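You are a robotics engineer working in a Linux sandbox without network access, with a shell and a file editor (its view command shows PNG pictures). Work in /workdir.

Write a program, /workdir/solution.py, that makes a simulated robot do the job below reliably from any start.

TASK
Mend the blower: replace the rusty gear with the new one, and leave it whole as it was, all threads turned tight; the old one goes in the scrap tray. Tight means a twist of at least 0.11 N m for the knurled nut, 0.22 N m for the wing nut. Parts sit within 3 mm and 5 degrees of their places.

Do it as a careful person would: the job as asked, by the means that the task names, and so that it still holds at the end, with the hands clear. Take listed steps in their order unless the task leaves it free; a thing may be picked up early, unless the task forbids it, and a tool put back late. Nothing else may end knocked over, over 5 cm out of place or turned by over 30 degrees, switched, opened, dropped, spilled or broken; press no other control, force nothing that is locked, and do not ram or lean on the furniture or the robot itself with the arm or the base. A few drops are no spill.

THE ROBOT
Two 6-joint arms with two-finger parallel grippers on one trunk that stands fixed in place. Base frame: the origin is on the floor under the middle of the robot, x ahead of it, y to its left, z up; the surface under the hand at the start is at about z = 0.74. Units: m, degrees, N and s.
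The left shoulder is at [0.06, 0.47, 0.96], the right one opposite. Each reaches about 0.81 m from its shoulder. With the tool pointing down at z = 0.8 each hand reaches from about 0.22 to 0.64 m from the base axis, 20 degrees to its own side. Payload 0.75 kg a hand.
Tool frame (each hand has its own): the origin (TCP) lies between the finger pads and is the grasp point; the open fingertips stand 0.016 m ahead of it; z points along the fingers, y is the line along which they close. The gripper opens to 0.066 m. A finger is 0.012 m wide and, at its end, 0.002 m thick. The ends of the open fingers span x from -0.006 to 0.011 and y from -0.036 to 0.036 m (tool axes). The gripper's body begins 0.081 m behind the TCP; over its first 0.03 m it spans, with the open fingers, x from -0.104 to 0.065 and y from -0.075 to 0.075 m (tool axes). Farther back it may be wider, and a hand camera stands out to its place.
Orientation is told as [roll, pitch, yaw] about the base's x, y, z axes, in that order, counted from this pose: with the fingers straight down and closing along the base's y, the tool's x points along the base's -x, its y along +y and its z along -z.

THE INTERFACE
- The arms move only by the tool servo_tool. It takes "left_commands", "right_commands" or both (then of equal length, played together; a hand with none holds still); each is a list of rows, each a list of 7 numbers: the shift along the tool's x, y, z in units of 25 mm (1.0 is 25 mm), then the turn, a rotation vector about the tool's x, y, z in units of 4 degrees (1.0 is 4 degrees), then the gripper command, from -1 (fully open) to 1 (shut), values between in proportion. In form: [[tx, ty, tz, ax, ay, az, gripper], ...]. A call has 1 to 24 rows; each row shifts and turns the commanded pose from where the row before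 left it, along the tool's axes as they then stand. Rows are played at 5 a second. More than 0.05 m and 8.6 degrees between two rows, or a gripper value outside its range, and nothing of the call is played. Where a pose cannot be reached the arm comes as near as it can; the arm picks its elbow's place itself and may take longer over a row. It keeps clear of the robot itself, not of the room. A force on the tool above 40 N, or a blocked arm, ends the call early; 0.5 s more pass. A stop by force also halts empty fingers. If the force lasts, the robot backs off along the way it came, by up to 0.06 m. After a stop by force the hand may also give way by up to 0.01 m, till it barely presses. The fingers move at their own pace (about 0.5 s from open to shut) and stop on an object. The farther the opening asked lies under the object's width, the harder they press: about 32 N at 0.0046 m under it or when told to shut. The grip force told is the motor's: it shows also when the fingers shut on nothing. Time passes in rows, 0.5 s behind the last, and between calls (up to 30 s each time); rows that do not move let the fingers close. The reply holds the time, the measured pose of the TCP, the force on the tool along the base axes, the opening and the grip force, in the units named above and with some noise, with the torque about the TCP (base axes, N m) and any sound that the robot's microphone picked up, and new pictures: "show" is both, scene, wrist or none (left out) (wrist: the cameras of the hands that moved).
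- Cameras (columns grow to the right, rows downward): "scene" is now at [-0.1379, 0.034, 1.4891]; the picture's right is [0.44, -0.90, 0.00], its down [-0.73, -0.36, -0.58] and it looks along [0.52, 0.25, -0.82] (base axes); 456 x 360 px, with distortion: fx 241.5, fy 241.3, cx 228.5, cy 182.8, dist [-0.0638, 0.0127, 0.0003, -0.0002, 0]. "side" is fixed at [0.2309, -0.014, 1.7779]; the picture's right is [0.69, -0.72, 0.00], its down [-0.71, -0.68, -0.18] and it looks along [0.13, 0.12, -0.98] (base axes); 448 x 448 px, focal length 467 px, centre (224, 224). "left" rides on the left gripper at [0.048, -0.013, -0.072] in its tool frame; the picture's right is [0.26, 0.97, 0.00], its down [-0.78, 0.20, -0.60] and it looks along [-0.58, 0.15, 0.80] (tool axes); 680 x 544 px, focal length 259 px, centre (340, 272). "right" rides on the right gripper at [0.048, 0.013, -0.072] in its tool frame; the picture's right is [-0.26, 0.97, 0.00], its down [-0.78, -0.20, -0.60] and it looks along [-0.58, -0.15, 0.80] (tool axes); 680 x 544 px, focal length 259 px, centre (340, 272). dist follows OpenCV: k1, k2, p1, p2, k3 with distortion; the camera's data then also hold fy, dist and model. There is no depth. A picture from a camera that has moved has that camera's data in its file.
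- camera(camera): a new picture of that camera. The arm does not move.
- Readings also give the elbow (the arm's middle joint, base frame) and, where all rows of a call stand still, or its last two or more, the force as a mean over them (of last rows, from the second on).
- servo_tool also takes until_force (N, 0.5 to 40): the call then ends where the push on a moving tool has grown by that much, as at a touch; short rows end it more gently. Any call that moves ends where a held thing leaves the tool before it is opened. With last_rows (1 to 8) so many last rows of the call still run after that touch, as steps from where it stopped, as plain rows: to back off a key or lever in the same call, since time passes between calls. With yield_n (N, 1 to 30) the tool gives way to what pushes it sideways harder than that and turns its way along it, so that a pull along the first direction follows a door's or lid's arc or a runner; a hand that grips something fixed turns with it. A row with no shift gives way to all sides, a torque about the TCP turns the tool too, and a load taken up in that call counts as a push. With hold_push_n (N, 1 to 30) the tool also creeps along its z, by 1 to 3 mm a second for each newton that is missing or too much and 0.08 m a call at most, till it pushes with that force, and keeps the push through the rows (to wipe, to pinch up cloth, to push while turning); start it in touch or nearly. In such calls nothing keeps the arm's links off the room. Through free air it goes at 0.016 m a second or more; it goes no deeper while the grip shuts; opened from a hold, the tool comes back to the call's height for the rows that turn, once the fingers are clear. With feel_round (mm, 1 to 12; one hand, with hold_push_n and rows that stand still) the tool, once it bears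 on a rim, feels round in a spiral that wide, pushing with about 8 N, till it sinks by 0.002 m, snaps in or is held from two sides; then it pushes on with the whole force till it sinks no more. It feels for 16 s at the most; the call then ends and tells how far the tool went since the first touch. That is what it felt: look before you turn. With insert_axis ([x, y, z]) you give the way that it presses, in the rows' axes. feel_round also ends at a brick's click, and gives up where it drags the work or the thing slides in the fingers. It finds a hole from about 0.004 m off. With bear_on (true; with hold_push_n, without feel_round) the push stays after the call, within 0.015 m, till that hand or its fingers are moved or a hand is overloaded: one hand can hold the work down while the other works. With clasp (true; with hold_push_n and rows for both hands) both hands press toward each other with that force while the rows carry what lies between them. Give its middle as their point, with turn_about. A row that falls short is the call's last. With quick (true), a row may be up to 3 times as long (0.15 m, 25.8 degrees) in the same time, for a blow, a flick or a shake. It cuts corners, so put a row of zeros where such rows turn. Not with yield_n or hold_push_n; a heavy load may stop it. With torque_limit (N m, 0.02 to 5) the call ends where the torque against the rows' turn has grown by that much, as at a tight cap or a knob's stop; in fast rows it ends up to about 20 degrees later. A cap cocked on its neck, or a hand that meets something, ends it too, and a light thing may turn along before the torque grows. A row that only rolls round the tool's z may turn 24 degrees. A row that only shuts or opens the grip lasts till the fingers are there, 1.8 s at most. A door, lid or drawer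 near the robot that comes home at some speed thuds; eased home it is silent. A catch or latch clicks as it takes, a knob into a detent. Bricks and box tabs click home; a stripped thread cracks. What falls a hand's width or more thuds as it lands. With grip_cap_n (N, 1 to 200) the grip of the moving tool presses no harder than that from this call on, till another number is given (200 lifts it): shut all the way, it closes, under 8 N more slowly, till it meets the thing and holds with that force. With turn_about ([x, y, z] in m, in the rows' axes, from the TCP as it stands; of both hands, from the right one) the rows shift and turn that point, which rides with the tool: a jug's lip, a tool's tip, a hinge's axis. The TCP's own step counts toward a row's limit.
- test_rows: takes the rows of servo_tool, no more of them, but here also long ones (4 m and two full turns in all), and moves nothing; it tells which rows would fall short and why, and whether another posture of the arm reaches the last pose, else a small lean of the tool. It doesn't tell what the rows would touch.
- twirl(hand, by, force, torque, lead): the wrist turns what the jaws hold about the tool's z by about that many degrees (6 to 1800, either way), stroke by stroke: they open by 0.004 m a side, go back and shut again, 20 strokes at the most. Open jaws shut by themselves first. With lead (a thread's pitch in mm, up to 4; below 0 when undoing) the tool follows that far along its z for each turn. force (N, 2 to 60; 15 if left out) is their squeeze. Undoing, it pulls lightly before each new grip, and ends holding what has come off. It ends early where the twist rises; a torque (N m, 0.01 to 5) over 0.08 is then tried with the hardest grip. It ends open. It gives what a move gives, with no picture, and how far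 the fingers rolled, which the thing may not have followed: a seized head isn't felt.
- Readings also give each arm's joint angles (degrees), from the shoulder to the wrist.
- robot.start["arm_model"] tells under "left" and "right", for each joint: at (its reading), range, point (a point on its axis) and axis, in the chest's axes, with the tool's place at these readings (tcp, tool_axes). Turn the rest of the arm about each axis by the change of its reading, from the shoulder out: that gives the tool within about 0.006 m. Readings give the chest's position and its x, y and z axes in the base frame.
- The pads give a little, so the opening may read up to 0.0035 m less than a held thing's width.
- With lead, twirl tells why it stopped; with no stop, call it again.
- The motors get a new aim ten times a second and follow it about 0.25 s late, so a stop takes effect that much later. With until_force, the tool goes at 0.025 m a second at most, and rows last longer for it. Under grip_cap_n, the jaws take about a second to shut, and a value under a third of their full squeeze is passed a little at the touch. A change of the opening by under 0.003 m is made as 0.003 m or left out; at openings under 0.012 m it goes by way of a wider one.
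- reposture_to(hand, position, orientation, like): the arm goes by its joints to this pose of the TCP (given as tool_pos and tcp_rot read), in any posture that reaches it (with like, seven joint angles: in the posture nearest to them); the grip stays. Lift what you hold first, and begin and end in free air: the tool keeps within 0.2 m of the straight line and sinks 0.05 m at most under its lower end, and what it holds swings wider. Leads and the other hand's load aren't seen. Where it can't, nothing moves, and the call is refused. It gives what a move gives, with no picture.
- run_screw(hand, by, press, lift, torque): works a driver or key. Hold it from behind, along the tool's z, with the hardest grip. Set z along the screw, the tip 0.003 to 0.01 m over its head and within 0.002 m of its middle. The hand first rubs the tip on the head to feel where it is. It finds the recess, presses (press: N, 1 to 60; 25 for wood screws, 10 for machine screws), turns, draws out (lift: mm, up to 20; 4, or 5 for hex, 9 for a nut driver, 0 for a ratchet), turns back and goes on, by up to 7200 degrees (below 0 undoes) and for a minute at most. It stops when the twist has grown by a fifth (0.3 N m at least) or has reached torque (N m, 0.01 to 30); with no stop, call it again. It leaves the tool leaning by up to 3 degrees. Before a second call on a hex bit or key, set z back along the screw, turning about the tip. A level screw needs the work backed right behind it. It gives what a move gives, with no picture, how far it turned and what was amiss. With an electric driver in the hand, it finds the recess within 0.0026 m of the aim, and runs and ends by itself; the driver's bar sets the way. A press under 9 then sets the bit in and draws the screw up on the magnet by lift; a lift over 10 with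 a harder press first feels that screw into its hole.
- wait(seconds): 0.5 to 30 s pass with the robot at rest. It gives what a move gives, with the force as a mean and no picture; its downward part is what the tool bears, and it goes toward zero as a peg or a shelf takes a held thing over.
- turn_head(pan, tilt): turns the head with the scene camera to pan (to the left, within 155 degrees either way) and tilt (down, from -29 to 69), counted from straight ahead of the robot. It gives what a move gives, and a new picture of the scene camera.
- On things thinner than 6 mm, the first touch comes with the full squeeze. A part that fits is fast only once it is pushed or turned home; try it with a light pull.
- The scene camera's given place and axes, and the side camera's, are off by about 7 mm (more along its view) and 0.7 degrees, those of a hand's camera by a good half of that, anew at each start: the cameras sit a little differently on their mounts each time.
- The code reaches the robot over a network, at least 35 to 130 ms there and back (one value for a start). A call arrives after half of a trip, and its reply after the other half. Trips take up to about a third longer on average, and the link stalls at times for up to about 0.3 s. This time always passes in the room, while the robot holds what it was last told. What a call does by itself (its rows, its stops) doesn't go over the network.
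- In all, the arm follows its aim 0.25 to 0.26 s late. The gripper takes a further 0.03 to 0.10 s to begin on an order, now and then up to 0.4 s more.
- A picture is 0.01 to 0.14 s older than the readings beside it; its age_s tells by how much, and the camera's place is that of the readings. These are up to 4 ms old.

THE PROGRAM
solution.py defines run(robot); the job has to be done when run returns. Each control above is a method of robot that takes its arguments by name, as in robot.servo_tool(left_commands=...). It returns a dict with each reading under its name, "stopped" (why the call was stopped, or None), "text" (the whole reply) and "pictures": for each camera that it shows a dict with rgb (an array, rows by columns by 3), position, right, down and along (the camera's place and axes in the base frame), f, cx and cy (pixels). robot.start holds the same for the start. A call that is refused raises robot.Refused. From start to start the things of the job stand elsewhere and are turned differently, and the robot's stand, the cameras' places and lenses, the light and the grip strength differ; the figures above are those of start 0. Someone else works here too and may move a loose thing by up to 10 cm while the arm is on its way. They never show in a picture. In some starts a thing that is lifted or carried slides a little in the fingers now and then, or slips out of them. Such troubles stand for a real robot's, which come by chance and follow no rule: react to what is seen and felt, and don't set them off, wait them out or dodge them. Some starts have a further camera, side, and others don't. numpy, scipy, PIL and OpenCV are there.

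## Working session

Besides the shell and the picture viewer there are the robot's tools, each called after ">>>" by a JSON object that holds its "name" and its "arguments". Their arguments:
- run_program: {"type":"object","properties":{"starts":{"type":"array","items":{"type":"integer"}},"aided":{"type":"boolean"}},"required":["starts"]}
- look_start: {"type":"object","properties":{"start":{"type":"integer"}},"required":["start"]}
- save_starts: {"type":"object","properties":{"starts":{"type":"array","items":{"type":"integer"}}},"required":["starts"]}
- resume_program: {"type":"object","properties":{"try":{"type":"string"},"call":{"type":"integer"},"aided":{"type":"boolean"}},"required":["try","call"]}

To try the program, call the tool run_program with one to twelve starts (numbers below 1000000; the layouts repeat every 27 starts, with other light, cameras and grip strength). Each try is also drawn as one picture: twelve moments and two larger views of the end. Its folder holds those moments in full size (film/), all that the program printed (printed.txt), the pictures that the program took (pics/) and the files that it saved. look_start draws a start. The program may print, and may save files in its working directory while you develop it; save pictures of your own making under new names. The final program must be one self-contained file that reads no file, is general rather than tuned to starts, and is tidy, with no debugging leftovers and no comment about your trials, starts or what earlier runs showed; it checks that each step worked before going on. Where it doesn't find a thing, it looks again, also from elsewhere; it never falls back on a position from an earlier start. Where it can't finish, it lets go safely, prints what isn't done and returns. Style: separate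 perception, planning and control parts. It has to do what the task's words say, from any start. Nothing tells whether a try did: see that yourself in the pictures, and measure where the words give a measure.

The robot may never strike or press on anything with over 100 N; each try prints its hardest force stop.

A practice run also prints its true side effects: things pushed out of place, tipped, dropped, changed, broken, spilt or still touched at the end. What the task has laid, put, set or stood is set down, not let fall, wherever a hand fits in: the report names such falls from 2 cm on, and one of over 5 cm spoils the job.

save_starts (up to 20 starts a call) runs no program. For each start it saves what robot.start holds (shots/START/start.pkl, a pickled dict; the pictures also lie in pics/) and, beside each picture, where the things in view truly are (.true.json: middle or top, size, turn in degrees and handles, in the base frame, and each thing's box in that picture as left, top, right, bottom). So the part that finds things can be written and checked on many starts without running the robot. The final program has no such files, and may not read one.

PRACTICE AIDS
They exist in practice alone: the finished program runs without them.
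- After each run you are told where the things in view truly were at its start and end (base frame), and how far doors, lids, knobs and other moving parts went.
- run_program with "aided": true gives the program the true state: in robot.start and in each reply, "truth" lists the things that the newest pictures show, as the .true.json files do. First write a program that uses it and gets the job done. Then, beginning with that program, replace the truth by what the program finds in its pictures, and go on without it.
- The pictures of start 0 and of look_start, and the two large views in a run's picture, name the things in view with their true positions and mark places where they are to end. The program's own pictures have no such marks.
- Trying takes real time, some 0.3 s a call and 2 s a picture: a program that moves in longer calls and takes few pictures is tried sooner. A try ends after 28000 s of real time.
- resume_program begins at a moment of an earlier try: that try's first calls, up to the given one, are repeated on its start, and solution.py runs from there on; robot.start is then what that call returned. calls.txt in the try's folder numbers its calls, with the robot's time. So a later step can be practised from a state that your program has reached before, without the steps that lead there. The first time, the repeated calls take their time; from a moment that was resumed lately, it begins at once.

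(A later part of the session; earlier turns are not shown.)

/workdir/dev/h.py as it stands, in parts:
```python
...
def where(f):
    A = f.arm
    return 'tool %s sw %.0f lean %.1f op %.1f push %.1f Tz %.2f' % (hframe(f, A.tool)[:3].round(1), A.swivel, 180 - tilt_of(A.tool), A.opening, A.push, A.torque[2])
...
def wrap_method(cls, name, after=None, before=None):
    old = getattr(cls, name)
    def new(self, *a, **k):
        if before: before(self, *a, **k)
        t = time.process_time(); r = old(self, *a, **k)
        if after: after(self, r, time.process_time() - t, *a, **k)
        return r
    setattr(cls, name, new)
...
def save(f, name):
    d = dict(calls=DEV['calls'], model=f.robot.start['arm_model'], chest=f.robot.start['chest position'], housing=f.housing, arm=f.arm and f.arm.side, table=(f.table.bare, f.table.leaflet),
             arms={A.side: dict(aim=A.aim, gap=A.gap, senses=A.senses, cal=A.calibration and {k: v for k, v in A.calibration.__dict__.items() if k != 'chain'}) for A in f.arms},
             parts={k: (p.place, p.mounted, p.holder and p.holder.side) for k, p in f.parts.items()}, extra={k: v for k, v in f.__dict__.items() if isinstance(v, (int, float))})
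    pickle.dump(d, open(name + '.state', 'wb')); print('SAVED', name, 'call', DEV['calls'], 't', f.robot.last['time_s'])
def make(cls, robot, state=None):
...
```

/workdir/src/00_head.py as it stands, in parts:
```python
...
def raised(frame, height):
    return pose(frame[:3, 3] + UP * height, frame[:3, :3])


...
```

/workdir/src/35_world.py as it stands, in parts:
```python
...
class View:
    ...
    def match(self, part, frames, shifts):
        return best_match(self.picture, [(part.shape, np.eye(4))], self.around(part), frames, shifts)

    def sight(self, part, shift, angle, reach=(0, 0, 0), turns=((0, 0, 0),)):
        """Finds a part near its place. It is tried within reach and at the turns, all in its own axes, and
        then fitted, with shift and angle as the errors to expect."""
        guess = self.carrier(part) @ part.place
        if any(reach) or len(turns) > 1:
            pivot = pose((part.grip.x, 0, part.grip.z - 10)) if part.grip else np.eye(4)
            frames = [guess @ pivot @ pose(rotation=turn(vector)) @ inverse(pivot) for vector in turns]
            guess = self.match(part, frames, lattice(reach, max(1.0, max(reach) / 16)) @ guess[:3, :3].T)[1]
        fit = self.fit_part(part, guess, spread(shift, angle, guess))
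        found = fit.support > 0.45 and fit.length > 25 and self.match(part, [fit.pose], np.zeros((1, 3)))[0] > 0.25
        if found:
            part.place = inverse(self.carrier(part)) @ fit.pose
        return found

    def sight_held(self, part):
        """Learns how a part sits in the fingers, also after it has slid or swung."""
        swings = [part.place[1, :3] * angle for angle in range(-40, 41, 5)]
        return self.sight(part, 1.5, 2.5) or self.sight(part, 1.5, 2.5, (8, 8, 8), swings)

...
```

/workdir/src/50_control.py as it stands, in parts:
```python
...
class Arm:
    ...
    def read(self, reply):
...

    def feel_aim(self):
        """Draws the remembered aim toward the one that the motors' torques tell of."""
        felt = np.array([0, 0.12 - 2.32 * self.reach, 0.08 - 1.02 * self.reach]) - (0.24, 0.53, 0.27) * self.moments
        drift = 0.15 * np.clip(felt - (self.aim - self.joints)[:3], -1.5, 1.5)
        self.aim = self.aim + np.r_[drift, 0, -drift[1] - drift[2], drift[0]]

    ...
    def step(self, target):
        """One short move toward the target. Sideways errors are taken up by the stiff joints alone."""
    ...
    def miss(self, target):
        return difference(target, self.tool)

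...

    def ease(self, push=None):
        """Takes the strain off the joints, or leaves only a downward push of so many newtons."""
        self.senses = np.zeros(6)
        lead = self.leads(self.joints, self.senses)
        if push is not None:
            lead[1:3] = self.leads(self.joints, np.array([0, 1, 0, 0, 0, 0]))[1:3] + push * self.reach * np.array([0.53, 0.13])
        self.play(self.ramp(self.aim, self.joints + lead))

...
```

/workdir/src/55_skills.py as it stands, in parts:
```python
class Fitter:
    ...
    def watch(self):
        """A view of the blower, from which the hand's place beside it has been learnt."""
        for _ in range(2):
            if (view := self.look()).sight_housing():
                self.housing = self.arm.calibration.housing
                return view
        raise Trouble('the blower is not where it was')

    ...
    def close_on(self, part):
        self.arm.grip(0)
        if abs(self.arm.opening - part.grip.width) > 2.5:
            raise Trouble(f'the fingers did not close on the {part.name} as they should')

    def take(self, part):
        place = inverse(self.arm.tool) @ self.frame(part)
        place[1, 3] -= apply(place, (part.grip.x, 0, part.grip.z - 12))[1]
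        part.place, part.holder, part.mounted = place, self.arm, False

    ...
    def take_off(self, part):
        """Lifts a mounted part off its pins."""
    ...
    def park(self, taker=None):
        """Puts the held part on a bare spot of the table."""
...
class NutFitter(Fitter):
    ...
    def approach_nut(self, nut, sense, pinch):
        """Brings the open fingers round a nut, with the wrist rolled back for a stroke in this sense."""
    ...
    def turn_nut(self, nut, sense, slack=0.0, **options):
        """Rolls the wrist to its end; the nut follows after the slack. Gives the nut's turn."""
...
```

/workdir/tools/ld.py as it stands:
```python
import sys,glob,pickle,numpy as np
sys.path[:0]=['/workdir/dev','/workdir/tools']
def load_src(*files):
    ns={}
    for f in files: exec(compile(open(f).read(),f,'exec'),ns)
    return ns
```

```bash
cd /workdir; cat src/55_skills.py; cat dev/h.py dev/y1.py
```

```text
class Fitter:
    """Finds, picks, sets down and mounts parts, with one arm at a time."""

    def __init__(self, robot):
        self.robot, self.parts, self.table = robot, job_parts(), TableMap()
        self.arms = [Arm(robot, side) for side in ('left', 'right')]
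        self.arm, self.housing = None, None

    @property
    def held(self):
        return next((part for part in self.parts.values() if part.holder), None)

    def frame(self, part):
        return part.frame(self.arm.calibration)

    def obstacles(self, but=None):
        return obstacle_points(self.arm.calibration, self.parts.values(), self.table, but)

    def look(self):
        picture = Picture(self.robot.camera(camera=self.arm.side)['pictures'][self.arm.side])
        return View(self.arm, picture, list(self.parts.values()))

    def watch(self):
        """A view of the blower, from which the hand's place beside it has been learnt."""
        for _ in range(2):
            if (view := self.look()).sight_housing():
                self.housing = self.arm.calibration.housing
                return view
        raise Trouble('the blower is not where it was')

    def begin(self):
        """Clears the head camera's view and finds the blower with it."""
        for arm in self.arms:
            arm.go_home()
        picture = self.robot.camera(camera='scene')['pictures']['scene']
        for pan, tilt in ((0, 55), (30, 55), (-30, 55), (10, 40), (None, None)):
            self.housing = find_housing(Picture(picture), self.parts.values())
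            if self.housing is not None:
                return
            if pan is not None:
                picture = self.robot.turn_head(pan=pan, tilt=tilt)['pictures']['scene']
        raise Trouble('the blower was not found')

    def nearest_arm(self, point):
        return min(self.arms, key=lambda arm: arm.chain.distance(point))

    def use(self, arm):
        """Lets this arm take over; the other one goes home."""
        if arm is not self.arm:
            if self.arm:
                self.go_home()
            self.arm = arm
        if arm.calibration is None:
            self.calibrate()

    def go_home(self):
        self.carry(self.arm.home)
        self.arm.go_home()

    def calibrate(self):
        """Learns the working arm's errors from its fingers and the blower, and maps its side of the table."""
        arm = self.arm
        arm.grip(FULL_OPENING)
        picture = Picture(self.robot.camera(camera=arm.side)['pictures'][arm.side])
        arm.calibration = Calibration(arm.chain, inverse(arm.told) @ picture.told, self.housing)
        views = [View(arm, picture, list(self.parts.values()))]
        fingers_seen, sightings = views[0].sight_fingers(), 0
        for height, swivel in ((300, 0), (250, 55), (230, -45), (215, 10), (280, -80), (260, 90), (240, -15)):
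            arm.travel(vantage(arm.chain, arm.calibration.housing[:3, 3], height if sightings else 300, swivel))
            views.append(self.look())
            fingers_seen = fingers_seen or views[-1].sight_fingers()
            sightings += views[-1].sight_housing()
            if sightings == 4:
                break
        if sightings < 3 or not fingers_seen:
            arm.calibration = None
            raise Trouble(f'the {arm.side} hand camera could not make out the blower and the fingers')
        self.housing = arm.calibration.housing
        for view in views:
            self.table.update(view)

    def cruise(self):
        """The height at which the hand and its load clear everything on the table."""
        hang = apply(self.held.place, self.held.shape.corners)[:, 2].max() if self.held else 0
        return TABLE_TOP + (HANDLE_TOP if self.parts['crank'].mounted else POST_TOP) + 25 + max(hang, FINGERTIP)

    def carry(self, target):
        """Goes up, across and down to the target."""
        arm, cruise = self.arm, self.cruise()
        if norm(arm.miss(target)[:2]) > 30 or abs(arm.miss(target)[5]) > 20:
            if arm.tool[2, 3] < cruise - 4:
                arm.rise(cruise - arm.tool[2, 3], 20)
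            if target[2, 3] < cruise - 4:
                arm.travel(raised(target, cruise - target[2, 3]))
        arm.travel(target, 20)
        self.check_hold()

    def check_hold(self):
        part = self.held
        if part and self.arm.opening < part.grip.width - 5:
            frame = self.frame(part)
            part.holder, part.place = None, upright(*frame[:2, 3], TABLE_TOP, yaw_of(frame))
            raise Trouble(f'the {part.name} slipped out of the fingers')

    def look_closely(self, part, reach):
        """Hovers over a loose part's place; true if it is seen there."""
        spot, obstacles = apply(part.place, (part.grip.x if part.grip else 0, 0, 0)), self.obstacles()
        self.carry(max((vantage(self.arm.chain, spot, 130, swivel) for swivel in range(-150, 151, 30)),
                       key=lambda tool: merit(self.arm, tool, FULL_OPENING, obstacles) + 30 * shows_well(tool, spot)))
        return self.look().sight_loose(part, reach)

    def find(self, part):
        """Finds a loose part: where it was last seen, from higher up, and then from all over the table."""
        chain, last = self.arm.chain, part.place
        self.arm.grip(FULL_OPENING)
        if last is not None and self.look_closely(part, 14):
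            return
        near = [vantage(chain, last[:3, 3], 240, swivel) for swivel in (-70, 70)] if last is not None else []
        for index, tool in enumerate(near + lookouts(chain)):
            self.carry(tool)
            view = self.look()
            centre, reach = (last[:3, 3], 130) if index < len(near) else (apply(tool, (-40, 0, 0)), 280)
            if view.search(part, centre, reach) and self.look_closely(part, 30):
                return
            part.place = last
            self.table.update(view)
        raise Trouble(f'the {part.name} was not found')

    def sight(self, part):
        """Looks at a part that is about to be gripped."""
        if not part.mounted:
            if not self.look().sight_loose(part, 8):
                raise Trouble(f'the {part.name} is not where it was')
        elif part is self.parts['crank']:
            turns = [(0, tilt, yaw) for tilt in (0, 3, 6) for yaw in range(-12, 13, 3)]
            part.place = upright(*part.seat[:3, 3], yaw_of(part.place))
            if not self.watch().sight(part, (0.8, 0.8, 1.5), 3, turns=turns):
                raise Trouble('the crank is not where it was')
        else:
            self.watch()

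    def grasp(self, part):
        arm = self.arm
        if not part.mounted:
            self.find(part)
        heading = choose_grip(arm, part, self.obstacles(part))

        def target():
            return arm.chain.reachable(grip_pose(part, self.frame(part), heading))

        arm.grip(part.grip.gap)
        self.carry(raised(target(), 35))
        self.sight(part)
        arm.lower(raised(target(), 4))
        self.sight(part)
        arm.lower(target())
        arm.settle(target(), 0.6)
        if norm(arm.miss(target())[:3]) > 3:
            raise Trouble(f'the hand did not get down to the {part.name}')
        self.close_on(part)
        self.take(part)

    def close_on(self, part):
        self.arm.grip(0)
        if abs(self.arm.opening - part.grip.width) > 2.5:
            raise Trouble(f'the fingers did not close on the {part.name} as they should')

    def take(self, part):
        place = inverse(self.arm.tool) @ self.frame(part)
        place[1, 3] -= apply(place, (part.grip.x, 0, part.grip.z - 12))[1]
        part.place, part.holder, part.mounted = place, self.arm, False

    def sight_held(self, view):
        self.check_hold()
        if not view.sight_held(self.held) and not self.look().sight_held(self.held):
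            raise Trouble(f'the {self.held.name} cannot be made out in the fingers')

    def take_off(self, part):
        """Lifts a mounted part off its pins."""
        self.grasp(part)
        free = TABLE_TOP + part.gates[0] + 8
        self.arm.rise(free - self.frame(part)[2, 3], 5)
        self.check_hold()
        if self.frame(part)[2, 3] < free - 7:
            raise Trouble(f'the {part.name} does not come off')

    def let_go(self):
        """Opens the fingers round the held part where it stands, and lifts them clear."""
        arm, part = self.arm, self.held
        arm.ease()
        frame = self.frame(part)
        part.holder, part.place = None, upright(*frame[:3, 3], yaw_of(frame))
        arm.grip(part.grip.gap)
        arm.rise(35)

    def set_down(self, frame):
        """Stands the held part at a pose, feeling for the ground."""
        arm, part = self.arm, self.held
        target = arm.chain.reachable(frame @ inverse(part.place))
        target = pose(frame[:3, 3] - apply(target, part.place[:3, 3])) @ target
        self.carry(raised(target, 20))
        if arm.lower(raised(target, -14)) or self.frame(part)[2, 3] > frame[2, 3] + 12:
            raise Trouble(f'the {part.name} did not come to stand')
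        self.let_go()
        self.look().sight_loose(part)

    def park(self, taker=None):
        """Puts the held part on a bare spot of the table."""
        arm, part = self.arm, self.held
        self.carry(raised(arm.tool, max(self.cruise() - arm.tool[2, 3], 0)))
        self.sight_held(self.look())
        for _ in range(4):
            frame = choose_parking(arm, taker or arm, part, self.table, self.obstacles())
            if frame is None:
                break
            above = frame @ inverse(part.place)
            self.carry(raised(above, self.cruise() - above[2, 3]))
            view = self.look()
            self.sight_held(view)
            self.table.update(view)
            room = self.table.room(self.obstacles())
            if spare_room(self.table, room, part, frame[None, :3, 3], np.array([yaw_of(frame)]))[0] > 5:
                return self.set_down(frame)
        raise Trouble(f'there is no room on the table for the {part.name}')

    def over_seat(self, goal, height):
        """The tool's pose, at its present lean, with the held part over its seat at a height above the table."""
        part, frame = self.held, self.frame(self.held)
        goal = self.arm.calibration.housing @ goal
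        swing = wrap(yaw_of(goal @ inverse(frame)), part.period) if part.period > 180 or part.period == 90 else 0
        return upright(*goal[:2, 3], goal[2, 3] + height - part.seat[2, 3], swing) @ pose(-frame[:3, 3]) @ self.arm.tool

    def line_up(self, goal, height):
        """Brings the held part over its pins, checked by a picture taken there."""
        self.arm.lower(self.over_seat(goal, height))
        for _ in range(4):
            self.sight_held(self.watch())
            miss = self.arm.miss(self.over_seat(goal, height))
            if norm(miss[:2]) < 0.3 and abs(miss[5]) * self.held.radius < 20:
                break
            self.arm.settle(self.over_seat(goal, height), 0.2, 1.5)

    def come_over(self, goal):
        """Carries the held part to above its pins, upright."""
        part = self.held
        for height in (22, 10):
            self.carry(raised(self.arm.calibration.housing @ goal @ inverse(part.place), part.gates[0] + height - goal[2, 3]))
            self.sight_held(self.watch())

    def put_on(self, part):
        """Lowers the held part over its pins onto its seat."""
        arm, housing = self.arm, self.arm.calibration.housing
        goal = inverse(housing) @ choose_yaw(arm, part, housing @ part.seat, self.obstacles())
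        self.come_over(goal)
        for gate in part.gates[len(part.gates) > 1:]:
            for offset in [(0, 0)] + list(ring(0.7, 4)) + list(ring(1.2, 6, start=30)):
                self.line_up(goal, gate + 3)
                if arm.lower(pose((*offset, 0)) @ self.over_seat(goal, gate - 4), 4, 2):
                    break
                arm.rise(gate + 4 + TABLE_TOP - self.frame(part)[2, 3])
            else:
                raise Trouble(f'the {part.name} does not go onto its pins')
        seat = goal[2, 3]
        if part.gates[-1] - seat > 20:
            arm.travel(self.over_seat(goal, seat + 4), 5)
        arm.lower(raised(arm.tool, TABLE_TOP + seat - 5 - self.frame(part)[2, 3]))
        self.sight_held(self.watch())
        if self.frame(part)[2, 3] - arm.calibration.housing[2, 3] > seat + 2:
            raise Trouble(f'the {part.name} does not go down onto its seat')
        self.let_go()
        part.place, part.mounted = upright(*goal[:3, 3], yaw_of(inverse(arm.calibration.housing) @ part.place)), True
        if not self.watch().sight(part, (0.5, 0.5, 2), 2) or abs(part.place[2, 3] - seat) > 2.5:
            raise Trouble(f'the {part.name} is not on its seat')


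class NutFitter(Fitter):
    """Also runs nuts off and on. A wing nut is turned by its ears, and pinched only where it is about to be loose."""

    def sight_nut(self, nut):
        """Learns how far up its stud a nut is, and where the ears stand; gives their turn from where they were expected."""
        view, expected = self.watch(), nut.place
        turns = [(0, 0, angle) for angle in range(-90, 90, 6)] if nut.period else [(0, 0, 0)]
        if not view.sight(nut, (0.5, 0.5, 1.0), (0.5, 0.5, 5), turns=turns):
            raise Trouble(f'the {nut.name} is not on its thread')
        seen = nut.place
        nut.place = upright(*expected[:2, 3], (expected[2, 3] + seen[2, 3]) / 2, yaw_of(seen))
        return wrap(yaw_of(seen) - yaw_of(expected), 180) if nut.period else 0.0

    def approach_nut(self, nut, sense, pinch):
        """Brings the open fingers round a nut, with the wrist rolled back for a stroke in this sense."""
        arm, start, slip = self.arm, -sense * SWIVEL_LIMIT, 0.0

        def target(height):
            return arm.chain.reachable(tool_at(apply(self.frame(nut), (0, 0, height)), heading_of(arm.tool)))

        def astride():
            return start + sense * (sense * (arm.swivel + yaw_of(self.frame(nut)) - heading_of(arm.tool) - start) % 180)

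        arm.grip(nut.grip.gap if pinch else 26)
        if nut.period:
            arm.travel(target(48), 12)
            for _ in range(3):
                arm.spin(astride())
                slip += self.sight_nut(nut)
                if abs(wrap(astride() - arm.swivel, 180)) < (6 if pinch else 15):
                    break
        else:
            arm.spin(start)
            self.sight_nut(nut)
        if pinch:
            arm.lower(target(nut.grip.z))
            arm.settle(target(nut.grip.z), 0.5)
        else:
            arm.travel(target(28), 8)
            arm.settle(target(27), 1.5, 3)
        if norm(arm.miss(target(nut.grip.z if pinch else 27))[:3]) > (3 if pinch else 5):
            raise Trouble(f'the hand did not get down to the {nut.name}')
        return slip

    def turn_nut(self, nut, sense, slack=0.0, **options):
        """Rolls the wrist to its end; the nut follows after the slack. Gives the nut's turn."""
        before = self.arm.swivel
        self.arm.spin(sense * SWIVEL_LIMIT, **options)
        angle = sense * max(sense * (self.arm.swivel - before) - slack, 0)
        if nut.mounted:
            nut.place = nut.place @ upright(0, 0, angle / 360 * THREAD_PITCH, angle)
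        return angle

    def push_ears(self, nut, sense, **options):
        angle = self.approach_nut(nut, sense, False)
        self.arm.ease()
        slack = EAR_SLACK + sense * wrap(yaw_of(self.frame(nut)) - heading_of(self.arm.tool), 180)
        return angle + self.turn_nut(nut, sense, slack, **options)

    def comes_off(self):
        """Pulls lightly; true if the pinched nut rises with the hand."""
        start = self.arm.tool
        self.arm.rise(12, 4)
        return self.arm.tool[2, 3] - start[2, 3] > 6

    def unscrew(self, nut):
        """Ends with the nut in the fingers."""
        arm, turned = self.arm, 0.0
        arm.grip(nut.grip.gap)
        self.carry(tool_at(apply(self.frame(nut), (0, 0, 50)), arm.chain.bearing(self.frame(nut)[:3, 3])))
        self.sight_nut(nut)
        while nut.period and turned < 4.6 * 360:
            turned += self.push_ears(nut, 1)
            arm.spin(arm.swivel - 20)
        while turned < 9 * 360:
            turned += self.approach_nut(nut, 1, True)
            self.close_on(nut)
            arm.ease()
            turned += self.turn_nut(nut, 1)
            place = nut.place
            self.take(nut)
            if turned > 5.4 * 360 and self.comes_off() and self.look().sight_held(nut):
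                return
            arm.ease()
            nut.place, nut.holder, nut.mounted = place, None, True
        raise Trouble(f'the {nut.name} does not come off')


EAR_SLACK = 41.0


# ---- development harness ----
import pickle, time, os, traceback
np.set_printoptions(precision=2, suppress=True, linewidth=200)
LOG, DEV = [], dict(calls=0, f=None, quiet=False, truth=None)
class Proxy:
    def __init__(s, robot): s._r = robot; s.start = robot.start; s.Refused = robot.Refused; s.last = robot.start
    def __getattr__(s, name):
        def call(**kw):
            DEV['calls'] += 1
            r = getattr(s._r, name)(**kw); s.last = r if 'time_s' in r else s.last
            if r.get('truth') is not None and name == 'camera': DEV['truth'] = r['truth']
            if name == 'servo_tool':
                ex = [l for l in r['text'].split('\n') if not l.startswith(('left_', 'right_', 'chest', 'head', 'time', 'ok')) and l.strip()]
                if r['stopped'] or len(ex) > 1: print('   [%d]' % DEV['calls'], r['stopped'], ex)
            return r
        return call
def hframe(f, T): return difference(inverse(f.arm.calibration.housing) @ T, np.eye(4))
def where(f):
    A = f.arm
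    return 'tool %s sw %.0f lean %.1f op %.1f push %.1f Tz %.2f' % (hframe(f, A.tool)[:3].round(1), A.swivel, 180 - tilt_of(A.tool), A.opening, A.push, A.torque[2])
def truth(name):
    t = DEV['truth']; t = t if isinstance(t, list) else (t or {}).get('things', [])
    return [(x.get('centre'), x.get('yaw'), x.get('tilt'), x.get('foot_top_z')) for x in t if x['name'] == name]
def wrap_method(cls, name, after=None, before=None):
    old = getattr(cls, name)
    def new(self, *a, **k):
        if before: before(self, *a, **k)
        t = time.process_time(); r = old(self, *a, **k)
        if after: after(self, r, time.process_time() - t, *a, **k)
        return r
    setattr(cls, name, new)
def log_view(v):
    c = v.calibration
    ok, jpg = cv2.imencode('.png', v.picture.rgb.astype(np.uint8))
    v.index = len(LOG)
    LOG.append(dict(call=DEV['calls'], png=jpg, lens=(v.picture.focal, v.picture.centre), side=v.arm.side, housing=v.housing, tool=v.tool, base=v.base, opening=v.opening, truth=DEV['truth'],
                    parts={k: v.carrier(p) @ p.place for k, p in DEV['f'].parts.items() if p.place is not None}, held=[k for k, p in DEV['f'].parts.items() if p.holder]))
def relog(v):
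    e = LOG[v.index]; e.update(housing=v.housing, tool=v.tool, base=v.base, parts={k: v.carrier(p) @ p.place for k, p in DEV['f'].parts.items() if p.place is not None})
wrap_method(View, '__init__', lambda v, r, t, *a: log_view(v))
def a_fit_housing(v, fit, t, doubt):
    d = difference(fit.pose, v.housing); R = v.housing[:3, :3].T
    print('   #%d housing doubt %g sup %.2f len %d' % (v.index, doubt, fit.support, fit.length), (R @ d[:3]).round(1), (R @ d[3:]).round(1), 'cpu %.1f' % t)
wrap_method(View, 'fit_housing', a_fit_housing)
wrap_method(View, 'sight_housing', lambda v, r, t: relog(v))
def a_fit_part(v, fit, t, part, guess, prior):
    d = difference(fit.pose, v.carrier(part) @ part.place); R = fit.pose[:3, :3].T; h = inverse(v.housing) @ fit.pose
    print('   #%d %s%s sup %.2f len %d col %.2f d' % (v.index, part.name, ' (held)' if part.holder else '', fit.support, fit.length, v.match(part, [fit.pose], np.zeros((1, 3)))[0]), (R @ d[:3]).round(1), (R @ d[3:]).round(1), 'at', h[:3, 3].round(1), 'yaw %.1f tilt %.1f cpu %.1f' % (yaw_of(h), tilt_of(h), t))
wrap_method(View, 'fit_part', a_fit_part)
wrap_method(View, 'sight', lambda v, r, t, *a, **k: relog(v))
wrap_method(View, 'search', lambda v, r, t, part, *a: (relog(v), print('   #%d search' % v.index, part.name, r, '%.2f' % DEV['score'], part.place[:2, 3] if r else '', 'cpu %.1f' % t)))
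_best_match = best_match
def best_match(*a, **k):
    r = _best_match(*a, **k); DEV['score'] = r[0]; return r
def a_move(name):
    def after(A, r, t, target, *a, **k):
        n = DEV['calls'] - DEV['c0'][name]
        if A.calibration is not None and not DEV['quiet']: print('    %s %s n=%d miss' % (name, r, n), A.miss(target)[[0, 1, 2, 5]].round(1), where(DEV['f']))
    def before(A, *a, **k): DEV.setdefault('c0', {})[name] = DEV['calls']
    wrap_method(Arm, name, after, before)
for n in ('lower', 'settle', 'travel'): a_move(n)
def announce(cls, name):
    wrap_method(cls, name, before=lambda f, *a, **k: print(' %s' % name, *[getattr(x, 'name', x) for x in a if not isinstance(x, np.ndarray)], '[call %d t %.0f]' % (DEV['calls'], f.robot.last['time_s'])))
for n in ('calibrate', 'find', 'grasp', 'take_off', 'park', 'set_down', 'put_on', 'line_up', 'let_go'): announce(Fitter, n)
wrap_method(NutFitter, 'turn_nut', lambda f, r, t, nut, *a, **k: print('  turned %.0f' % r, where(f), 'z %.1f' % hframe(f, f.frame(nut))[2]))
wrap_method(Arm, 'grip', lambda A, r, t, gap: gap == 0 and print('    grip %.1f sq %.1f' % (A.opening, A.squeeze)))
def flush():
    pickle.dump(LOG, open('log.pkl', 'wb'))
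def save(f, name):
    d = dict(calls=DEV['calls'], model=f.robot.start['arm_model'], chest=f.robot.start['chest position'], housing=f.housing, arm=f.arm and f.arm.side, table=(f.table.bare, f.table.leaflet),
             arms={A.side: dict(aim=A.aim, gap=A.gap, senses=A.senses, cal=A.calibration and {k: v for k, v in A.calibration.__dict__.items() if k != 'chain'}) for A in f.arms},
             parts={k: (p.place, p.mounted, p.holder and p.holder.side) for k, p in f.parts.items()}, extra={k: v for k, v in f.__dict__.items() if isinstance(v, (int, float))})
    pickle.dump(d, open(name + '.state', 'wb')); print('SAVED', name, 'call', DEV['calls'], 't', f.robot.last['time_s'])
def make(cls, robot, state=None):
    R = Proxy(robot)
    if state:
        d = pickle.load(open(state, 'rb')); R.start = dict(R.start); R.start['arm_model'] = d['model']; R.start['chest position'] = d['chest']; DEV['calls'] = d['calls']
    DEV['f'] = f = cls(R)
    if state:
        arms = {A.side: A for A in f.arms}; f.housing, f.arm = d['housing'], arms.get(d['arm']); f.table.bare, f.table.leaflet = d['table']; f.__dict__.update(d['extra'])
        for s, a in d['arms'].items():
            A = arms[s]; A.aim, A.gap, A.senses = a['aim'], a['gap'], a['senses']
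            if a['cal']: A.calibration = Calibration(A.chain, np.eye(4), np.eye(4)); A.calibration.__dict__.update(a['cal'])
        for k, (place, mounted, holder) in d['parts'].items():
            p = f.parts[k]; p.place, p.mounted, p.holder = place, mounted, arms.get(holder)
    return f
def guarded(body):
    def run(robot):
        try: body(robot)
        except Exception: traceback.print_exc(file=__import__('sys').stdout); save(DEV['f'], 'fail')
        flush()
    return run
@guarded
def run(robot):
    f = make(NutFitter, robot); P = f.parts
    f.begin(); f.use(f.nearest_arm(f.housing[:3, 3])); save(f, 'cal')
    f.find(P['new']); save(f, 'found')
    f.unscrew(P['knurl']); save(f, 'knurl_held'); f.park(); save(f, 'knurl')
    f.take_off(P['crank']); f.park(); save(f, 'crank')
    for k in ('inner wing', 'outer wing'):
        f.unscrew(P[k]); f.park(); save(f, k.split()[0])
    for k in ('bridge', 'wheel'):
        f.take_off(P[k]); f.park(); save(f, k)
    f.take_off(P['rusty']); save(f, 'rusty_held')
```

```bash
cd /workdir; ls; ls runs | tail -8; ls runs/034_start4; tail -70 runs/034_start4/printed.txt; cat tools/mk.sh; cat tools/v.py
```

```text
dev
old
out
pics
runs
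shots
solution.py
src
start0
tools
028_start4
028_start7
029_start4
030_start4
031_start4
032_start4
033_start4
034_start4
cal.state
calls.txt
fail.state
film
film.png
found.state
log.pkl
pics
printed.txt
solution.py
 find new gear [call 13 t 26]
    travel None n=1 miss [ 1.   0.5 -0.2 -0.2] tool [-365.2  -78.3  310.1] sw 10 lean 0.1 op 66.1 push -10.9 Tz -0.04
   #5 search new gear False 0.07  cpu 1.1
    travel None n=1 miss [ 0.5 -0.5 -1.  -0.1] tool [-146.6  -91.3  310.9] sw 36 lean 0.1 op 66.1 push -1.7 Tz 0.01
   #6 search new gear True 0.70 [502.65 255.25] cpu 1.1
    travel None n=1 miss [ 2.  -2.   0.3  0.1] tool [-200.8   95.6  218.7] sw 27 lean 0.1 op 66.1 push -0.0 Tz 0.02
    travel None n=1 miss [ 0.2 -0.5  0.1 -0. ] tool [-199.3   97.2  129.9] sw 28 lean 0.4 op 66.1 push 0.6 Tz 0.02
   #7 new gear sup 0.65 len 168 col 0.80 d [4.4 0.  2.9] [-0.1 -0.   4.7] at [-189.   119.3    2.9] yaw 91.2 tilt 0.1 cpu 0.1
SAVED found call 21 t 41.9
    travel None n=1 miss [ 0.1 -0.1  1.1  0.1] tool [-198.9   96.2  217.8] sw 28 lean 0.8 op 42.0 push -9.3 Tz -0.01
    travel None n=1 miss [ 0.8 -0.9 -2.7 -0.3] tool [-41.   -0.7 221.7] sw -2 lean 0.2 op 42.0 push -0.7 Tz -0.02
    travel None n=1 miss [-0.4 -0.  -0.4 -0.2] tool [-40.    0.4 181.4] sw -2 lean 0.2 op 42.0 push 1.9 Tz 0.04
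   #8 housing doubt 0.1 sup 0.92 len 902 [0.3 0.7 0.2] [ 0.1 -0.   0. ] cpu 0.1
   #8 knurled nut sup 0.83 len 241 col 0.87 d [0.1 0.3 0.4] [-0.  0. -0.] at [-39.9   0.3 131.4] yaw -0.0 tilt 0.1 cpu 0.0
   #9 housing doubt 0.1 sup 0.85 len 759 [-0.3 -0.4  0.5] [-0.1 -0.  -0.3] cpu 0.1
   #9 knurled nut sup 0.61 len 156 col 0.73 d [-0.3 -0.1  0.1] [ 0. -0.  0.] at [-40.3  -0.1 131.3] yaw 0.0 tilt 0.1 cpu 0.0
    lower True n=5 miss [ 0.2 -0.5  1.  -0.2] tool [-40.5  -0.1 149.2] sw -169 lean 0.1 op 42.0 push 1.7 Tz -0.02
    settle False n=8 miss [-0.6  1.5 -1.3  0.3] tool [-38.5   0.5 151.6] sw -170 lean 0.3 op 42.0 push -7.2 Tz -0.05
    grip 29.0 sq 33.0
  turned 339 tool [-39.4   0.9 152.6] sw 169 lean 0.4 op 29.0 push -4.1 Tz -0.01 z 132.4
   #10 housing doubt 0.1 sup 0.92 len 757 [-0.2 -0.2 -0. ] [-0.1 -0.1 -0.2] cpu 0.0
   #10 knurled nut sup 0.53 len 175 col 0.70 d [-0.2  0.  -0.4] [ 0. -0.  0.] at [-40.2   0.1 132. ] yaw -21.2 tilt 0.0 cpu 0.0
    lower True n=1 miss [-0.1  0.  -0.   0.8] tool [-40.    0.1 151.3] sw -170 lean 0.3 op 42.0 push -4.5 Tz 0.03
    settle True n=0 miss [-0.1  0.  -0.  -0. ] tool [-40.    0.1 151.3] sw -170 lean 0.3 op 42.0 push -4.5 Tz 0.03
    grip 28.3 sq 32.9
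  turned 339 tool [-40.    0.6 152.2] sw 169 lean 0.3 op 28.7 push -4.8 Tz -0.06 z 133.4
   #11 housing doubt 0.1 sup 0.95 len 722 [ 0.1  0.1 -0. ] [-0.  -0.1  0.1] cpu 0.0
   #11 knurled nut sup 0.63 len 212 col 0.71 d [-0.2 -0.3 -0.4] [ 0.1 -0.   0.1] at [-40.3  -0.1 133. ] yaw -42.2 tilt 0.1 cpu 0.0
    lower True n=0 miss [ 0.6 -0.4 -0.6  0. ] tool [-40.4  -0.5 152.8] sw -169 lean 0.1 op 41.6 push -2.7 Tz 0.01
    settle True n=1 miss [ 0.2 -0.1 -0.2  0.4] tool [-40.1  -0.2 152.4] sw -170 lean 0.3 op 41.6 push -3.6 Tz 0.00
    grip 29.0 sq 32.9
  turned 339 tool [-40.2   0.2 152.9] sw 169 lean 0.5 op 29.0 push -6.1 Tz -0.07 z 134.4
   #12 housing doubt 0.1 sup 0.90 len 695 [-0.1  0.  -0.2] [-0. -0.  0.] cpu 0.0
   #12 knurled nut sup 0.54 len 183 col 0.71 d [-0.1 -0.2 -0.3] [ 0.1 -0.   0. ] at [-40.3   0.  134.1] yaw -63.2 tilt 0.1 cpu 0.0
    lower True n=0 miss [ 0.3 -0.4 -0.  -0. ] tool [-40.4  -0.3 153.3] sw -169 lean 0.3 op 42.0 push -4.2 Tz 0.03
    settle True n=2 miss [ 0.2 -0.4 -0.  -0. ] tool [-40.4  -0.2 153.3] sw -169 lean 0.4 op 42.0 push -3.5 Tz 0.01
    grip 28.7 sq 33.0
  turned 338 tool [-40.6  -0.1 154. ] sw 169 lean 0.4 op 28.3 push 0.1 Tz -0.01 z 135.4
   #13 housing doubt 0.1 sup 0.91 len 666 [0.1 0.1 0. ] [-0.  -0.1  0.1] cpu 0.0
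   #13 knurled nut sup 0.48 len 166 col 0.72 d [ 0.  -0.3 -0.1] [ 0.1  0.  -0.1] at [-40.3  -0.  135.4] yaw -84.8 tilt 0.1 cpu 0.0
    lower True n=0 miss [ 1.7 -1.8  0.   0. ] tool [-41.9  -1.6 154.4] sw -169 lean 0.3 op 41.6 push -4.9 Tz 0.06
    settle True n=3 miss [ 0.1 -0.4 -0.6 -0.1] tool [-40.4  -0.1 155. ] sw -169 lean 0.5 op 41.6 push -3.3 Tz 0.03
    grip 29.0 sq 33.1
  turned 338 tool [-39.7   0.4 155.9] sw 169 lean 0.9 op 28.7 push -4.4 Tz 0.01 z 136.6
   #14 housing doubt 0.1 sup 0.90 len 721 [-0.1 -0.2  0.1] [-0.1 -0.   0.1] cpu 0.0
   #14 knurled nut sup 0.56 len 186 col 0.72 d [ 0.2 -0.2 -0. ] [0. 0. 0.] at [-40.3  -0.1 136.5] yaw -106.5 tilt 0.1 cpu 0.0
    lower True n=0 miss [ 0.3 -0.1 -0.6  0. ] tool [-40.1  -0.3 156.1] sw -169 lean 0.7 op 41.6 push -4.6 Tz 0.04
    settle True n=0 miss [ 0.3 -0.1 -0.6  0. ] tool [-40.1  -0.3 156.1] sw -169 lean 0.7 op 41.6 push -4.6 Tz 0.04
    grip 28.7 sq 33.3
  turned 339 tool [-40.3  -0.2 156.8] sw 169 lean 0.9 op 28.7 push -3.6 Tz -0.04 z 137.7
    travel None n=1 miss [ 2.  -1.8 10.8 -0.2] tool [-42.3  -2.1 158. ] sw 169 lean 0.7 op 28.7 push -28.2 Tz -0.05
   #15 housing doubt 0.1 sup 0.83 len 625 [-1.8 -0.9  0.1] [-0.2  0.3  0.2] cpu 0.0
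   #15 knurled nut sup 0.37 len 128 col 0.68 d [ 0.4 -0.1  1.2] [0.  0.1 0. ] at [-40.3  -0.3 139. ] yaw -127.7 tilt 0.1 cpu 0.0
Traceback (most recent call last):
  File "solution.py", line 1688, in run
    try: body(robot)
         ~~~~^^^^^^^
  File "solution.py", line 1697, in run
    f.unscrew(P['knurl']); save(f, 'knurl_held'); f.park(); save(f, 'knurl')
    ~~~~~~~~~^^^^^^^^^^^^
  File "solution.py", line 1584, in unscrew
    turned += self.approach_nut(nut, 1, True)
              ~~~~~~~~~~~~~~~~~^^^^^^^^^^^^^^
  File "solution.py", line 1542, in approach_nut
    self.sight_nut(nut)
    ~~~~~~~~~~~~~~^^^^^
  File "solution.py", line 1517, in sight_nut
    raise Trouble(f'the {nut.name} is not on its thread')
<run_path>.Trouble: the knurled nut is not on its thread
SAVED fail call 92 t 137.6
#!/bin/bash
cd /workdir; cat src/*.py "$@" > solution.py; python -c "import ast;ast.parse(open('solution.py').read())"; wc -l solution.py
# v.py run idx[:part] ... [sc=..] [cols=..] [raw] : overlays on logged views (new log format)
import sys,pickle,glob,numpy as np,cv2
sys.path.insert(0,'/workdir/tools')
from ld import load_src; from draw import overlay; from zoom import sheet
def NS(): return load_src(*sorted(glob.glob('/workdir/src/*.py')))
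def load(run):
    return pickle.load(open(sorted(glob.glob(f'/workdir/runs/{run}*'))[0]+'/log.pkl','rb'))
def picture(ns,e):
    f,c=e['lens']; return ns['Picture'](dict(rgb=cv2.imdecode(e['png'],-1),f=f[0],fy=f[1],cx=c[0]+.5,cy=c[1]+.5,right=[1,0,0],down=[0,1,0],along=[0,0,1],position=[0,0,0]))
def bodies(ns,e,P=None):
    P=P or ns['job_parts'](); B={'housing':(ns['HOUSING'],e['housing'])}
    for k,f in e['parts'].items(): B[k]=(P[k].shape,f)
    return B,[(ns['FINGER_SCREENS'][s],e['tool']@ns['pose']((0,s*e['opening']/2,0))) for s in(-1,1)]
if __name__=='__main__':
    ns=NS(); L=load(sys.argv[1]); a=sys.argv[2:]; kw=dict(x.split('=') for x in a if '=' in x); ims=[]; P=ns['job_parts']()
    for x in a:
        if not x.lstrip('-')[0].isdigit(): continue
        i,*only=x.split(':'); e=L[int(i)]; pic=picture(ns,e); B,F=bodies(ns,e,P)
        it=[(s,f,[b for j,b in B.items() if j!=k]+F) for k,(s,f) in B.items() if not only or any(k.startswith(o) for o in only)]
        box=(0,0,680,544)
        if only:
            Q=np.vstack([pic.project(ns['apply'](f,s.corners)) for s,f,o in it]); m=int(kw.get('m',15)); l,t=np.clip(Q.min(0)-m,0,500).astype(int); r,b=np.clip(Q.max(0)+m,[l+30,t+30],[680,544]).astype(int); box=(l,t,r,b)
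        im=overlay(ns,pic,[] if 'raw' in a else it,box,int(kw.get('sc',480))); cv2.putText(im,x,(3,14),0,0.5,(255,255,0),1); ims.append(im)
    sheet(ims,int(kw.get('cols',4)),'/workdir/out/a.png')
```

```bash
cd /workdir; tail -8 runs/034_start4/calls.txt | cut -c1-400
python - <<'E'
import re
p='src/35_world.py'; s=open(p).read()
s=s.replace("""        found = fit.support > 0.45 and fit.length > 25 and self.match(part, [fit.pose], np.zeros((1, 3)))[0] > 0.25
""","""        colour = self.match(part, [fit.pose], np.zeros((1, 3)))[0]
        found = fit.length > 25 and min(fit.support, colour) > 0.25 and fit.support + colour > 0.85
""")
open(p,'w').write(s)
p='src/50_control.py'; s=open(p).read()
s=s.replace('''    def feel_aim(self):''','''    @property
    def pull(self):
        """The upward pull, beyond the friction of a rising shoulder."""
        return (self.moments[1] - 1.1) / self.reach - 3.2

    def feel_aim(self):''')
s=s.replace('''    def ease(self, push=None):''','''    def lift(self, height, force=5.0, stride=2.5):
        """Rises in short steps. False if something holds the tool back."""
        target = raised(self.tool, height)
        for _ in range(30):
            left = self.miss(target)[2]
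            if left < 1.5:
                return True
            if not self.step(raised(target, min(0.0, stride - left))):
                return False
            if self.pull > force and left - self.miss(target)[2] < 0.5:
                return False
        return False

    def ease(self, push=None):''')
open(p,'w').write(s)
E
cat > dev/y2.py <<'E'
@guarded
def run(robot):
    f = make(NutFitter, robot, '/workdir/runs/034_start4/fail.state'); P = f.parts; A = f.arm; nut = P['knurl']
    wrap_method(Arm, 'step', lambda A, r, t, *a: print('      step', where(f), 'pull %.1f' % A.pull, 'lead', (A.aim - A.joints).round(2), 'F', A.force, 'reach %.2f' % A.reach))
    f.approach_nut(nut, 1, True); f.close_on(nut); A.ease(); print(where(f), A.force)
    print('lift', A.lift(10)); A.ease(); print(where(f), A.force); f.watch()
    f.turn_nut(nut, 1); f.take(nut)
    print('lift', A.lift(10)); f.sight_held(f.watch()); save(f, 'knurl_held')
    f.park(); save(f, 'knurl')
    f.take_off(P['crank']); f.park(); save(f, 'crank')
E
tools/mk.sh dev/h.py dev/y2.py
```

```text
85 126.1 s servo_tool
86 126.9 s servo_tool
87 130.5 s servo_tool
88 132.1 s servo_tool
89 132.8 s servo_tool
90 134.0 s servo_tool
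91 137.6 s servo_tool
92 137.6 s camera
1720 solution.py
```

>>> {"name": "resume_program", "arguments": {"try": "034_start4", "call": 92, "aided": true}}

```text
start 4: the program ran to its end; ended at 214 s after 70 calls; force stops 1, the hardest at 41 N; side effects: none; picture: runs/035_start4/film.png
truly, at the start (base frame, m): blower housing middle [0.404, 0.052, 0.81], turned -86.0 degrees; new gear middle [0.505, 0.27, 0.757], turned -135.0 degrees; crank wheel middle [0.399, 0.112, 0.836], turned -86.0 degrees; gear bridge middle [0.402, 0.08, 0.83], turned -86.0 degrees; crank middle [0.361, 0.11, 0.886], turned -176.0 degrees; knurled nut middle [0.399, 0.112, 0.879], turned -86.0 degrees; wing nut middle [0.396, 0.158, 0.846], turned -86.0 degrees; wing nut middle [0.407, 0.003, 0.846], turned -86.0 degrees; rusty gear middle [0.402, 0.072, 0.808], turned -86.0 degrees; tray top [0.409, -0.175, 0.744], turned -80.0 degrees; scrap tray middle [0.409, -0.175, 0.754], turned -80.0 degrees
truly, at the end (base frame, m): blower housing middle [0.403, 0.054, 0.81], turned -85.0 degrees; new gear middle [0.505, 0.27, 0.757], turned -135.0 degrees; crank wheel middle [0.398, 0.114, 0.836], turned -85.0 degrees; gear bridge middle [0.4, 0.082, 0.83], turned -85.0 degrees; crank middle [0.386, 0.299, 0.769], turned -143.0 degrees; knurled nut middle [0.299, 0.226, 0.748], turned 65.0 degrees; wing nut middle [0.394, 0.16, 0.846], turned -85.0 degrees; wing nut middle [0.407, 0.004, 0.846], turned -85.0 degrees; rusty gear middle [0.401, 0.074, 0.808], turned -85.0 degrees; tray top [0.409, -0.175, 0.744], turned -80.0 degrees; blower leaflet middle [0.673, 0.203, 0.873], turned -95.0 degrees; scrap tray middle [0.409, -0.175, 0.754], turned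 -80.0 degrees
. ] tool [-39.  -34.5 184.5] sw -128 lean 0.7 op 15.4 push -10.0 Tz -0.05
   #8 crank (held) sup 0.58 len 567 col 0.70 d [-0.  -0.1 -0.2] [-0.2 -0.  -0.1] at [-38.9   1.1 172.2] yaw -90.3 tilt 6.8 cpu 0.0
   [153] None ["left joints allow a turn about the tool's z of: [50.0, -290.0]", 'stops so far: 1, the hardest at 41 N']
    travel None n=1 miss [-1.1  2.5  2.7 -0.1] tool [-228.4    5.9  184.7] sw -122 lean 6.3 op 15.4 push -11.0 Tz -0.02
   #9 crank (held) sup 0.55 len 559 col 0.69 d [ 0.1  0.  -0.3] [ 0.3 -0.2  0.1] at [-246.9   34.2  168. ] yaw -56.8 tilt 1.1 cpu 0.0
 set_down [call 154 t 205]
   [155] None ["left joints allow a turn about the tool's z of: [50.0, -300.0]", 'stops so far: 1, the hardest at 41 N']
    travel None n=1 miss [-3.5  3.9  1.3 -0.1] tool [-226.9    8.3   35.2] sw -126 lean 6.2 op 15.4 push -0.4 Tz -0.01
   [156] None ["left joints allow a turn about the tool's z of: [50.0, -300.0]", 'stops so far: 1, the hardest at 41 N']
      step tool [-229.7    5.    19.7] sw -126 lean 6.7 op 15.4 push -1.2 Tz 0.01 pull -7.9 lead [-0.18 -0.56  0.24 -0.9   0.85  0.39] F [-1.8  0.7  1.9] reach 0.39
   [157] None ["left joints allow a turn about the tool's z of: [50.0, -300.0]", 'stops so far: 1, the hardest at 41 N']
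      step tool [-230.     4.2   17.6] sw -126 lean 6.7 op 15.4 push 14.1 Tz -0.04 pull -23.2 lead [-0.32  0.54  0.14 -0.76 -0.19  0.28] F [-7.5  2.9 17.3] reach 0.39
   [158] None ["left joints allow a turn about the tool's z of: [50.0, -300.0]", 'stops so far: 1, the hardest at 41 N']
      step tool [-229.7    5.5   17.6] sw -126 lean 6.6 op 15.4 push 30.8 Tz -0.02 pull -39.9 lead [-0.34  1.75  0.22 -0.87 -1.23  0.56] F [-12.6   4.2  34. ] reach 0.39
    lower False n=3 miss [ -0.5   1.2 -15.2   0. ] tool [-229.7    5.5   17.6] sw -126 lean 6.6 op 15.4 push 30.8 Tz -0.02
 let_go [call 158 t 210]
   [159] None ["left joints allow a turn about the tool's z of: [40.0, -300.0]", 'stops so far: 1, the hardest at 41 N']
   [160] None ["left joints allow a turn about the tool's z of: [40.0, -300.0]", 'stops so far: 1, the hardest at 41 N']
   [161] None ["left joints allow a turn about the tool's z of: [50.0, -300.0]", 'stops so far: 1, the hardest at 41 N']
    travel None n=1 miss [-1.4  2.1  0.7  0. ] tool [-225.8    9.    52.6] sw -126 lean 6.7 op 32.5 push -10.6 Tz 0.01
   #10 crank sup 0.89 len 1011 col 0.70 d [-0.3  0.6 -0.1] [ 0.3  0.1 -0.4] at [-246.6   35.4    0.3] yaw -57.2 tilt 0.3 cpu 0.0
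SAVED crank call 162 t 213.6
```

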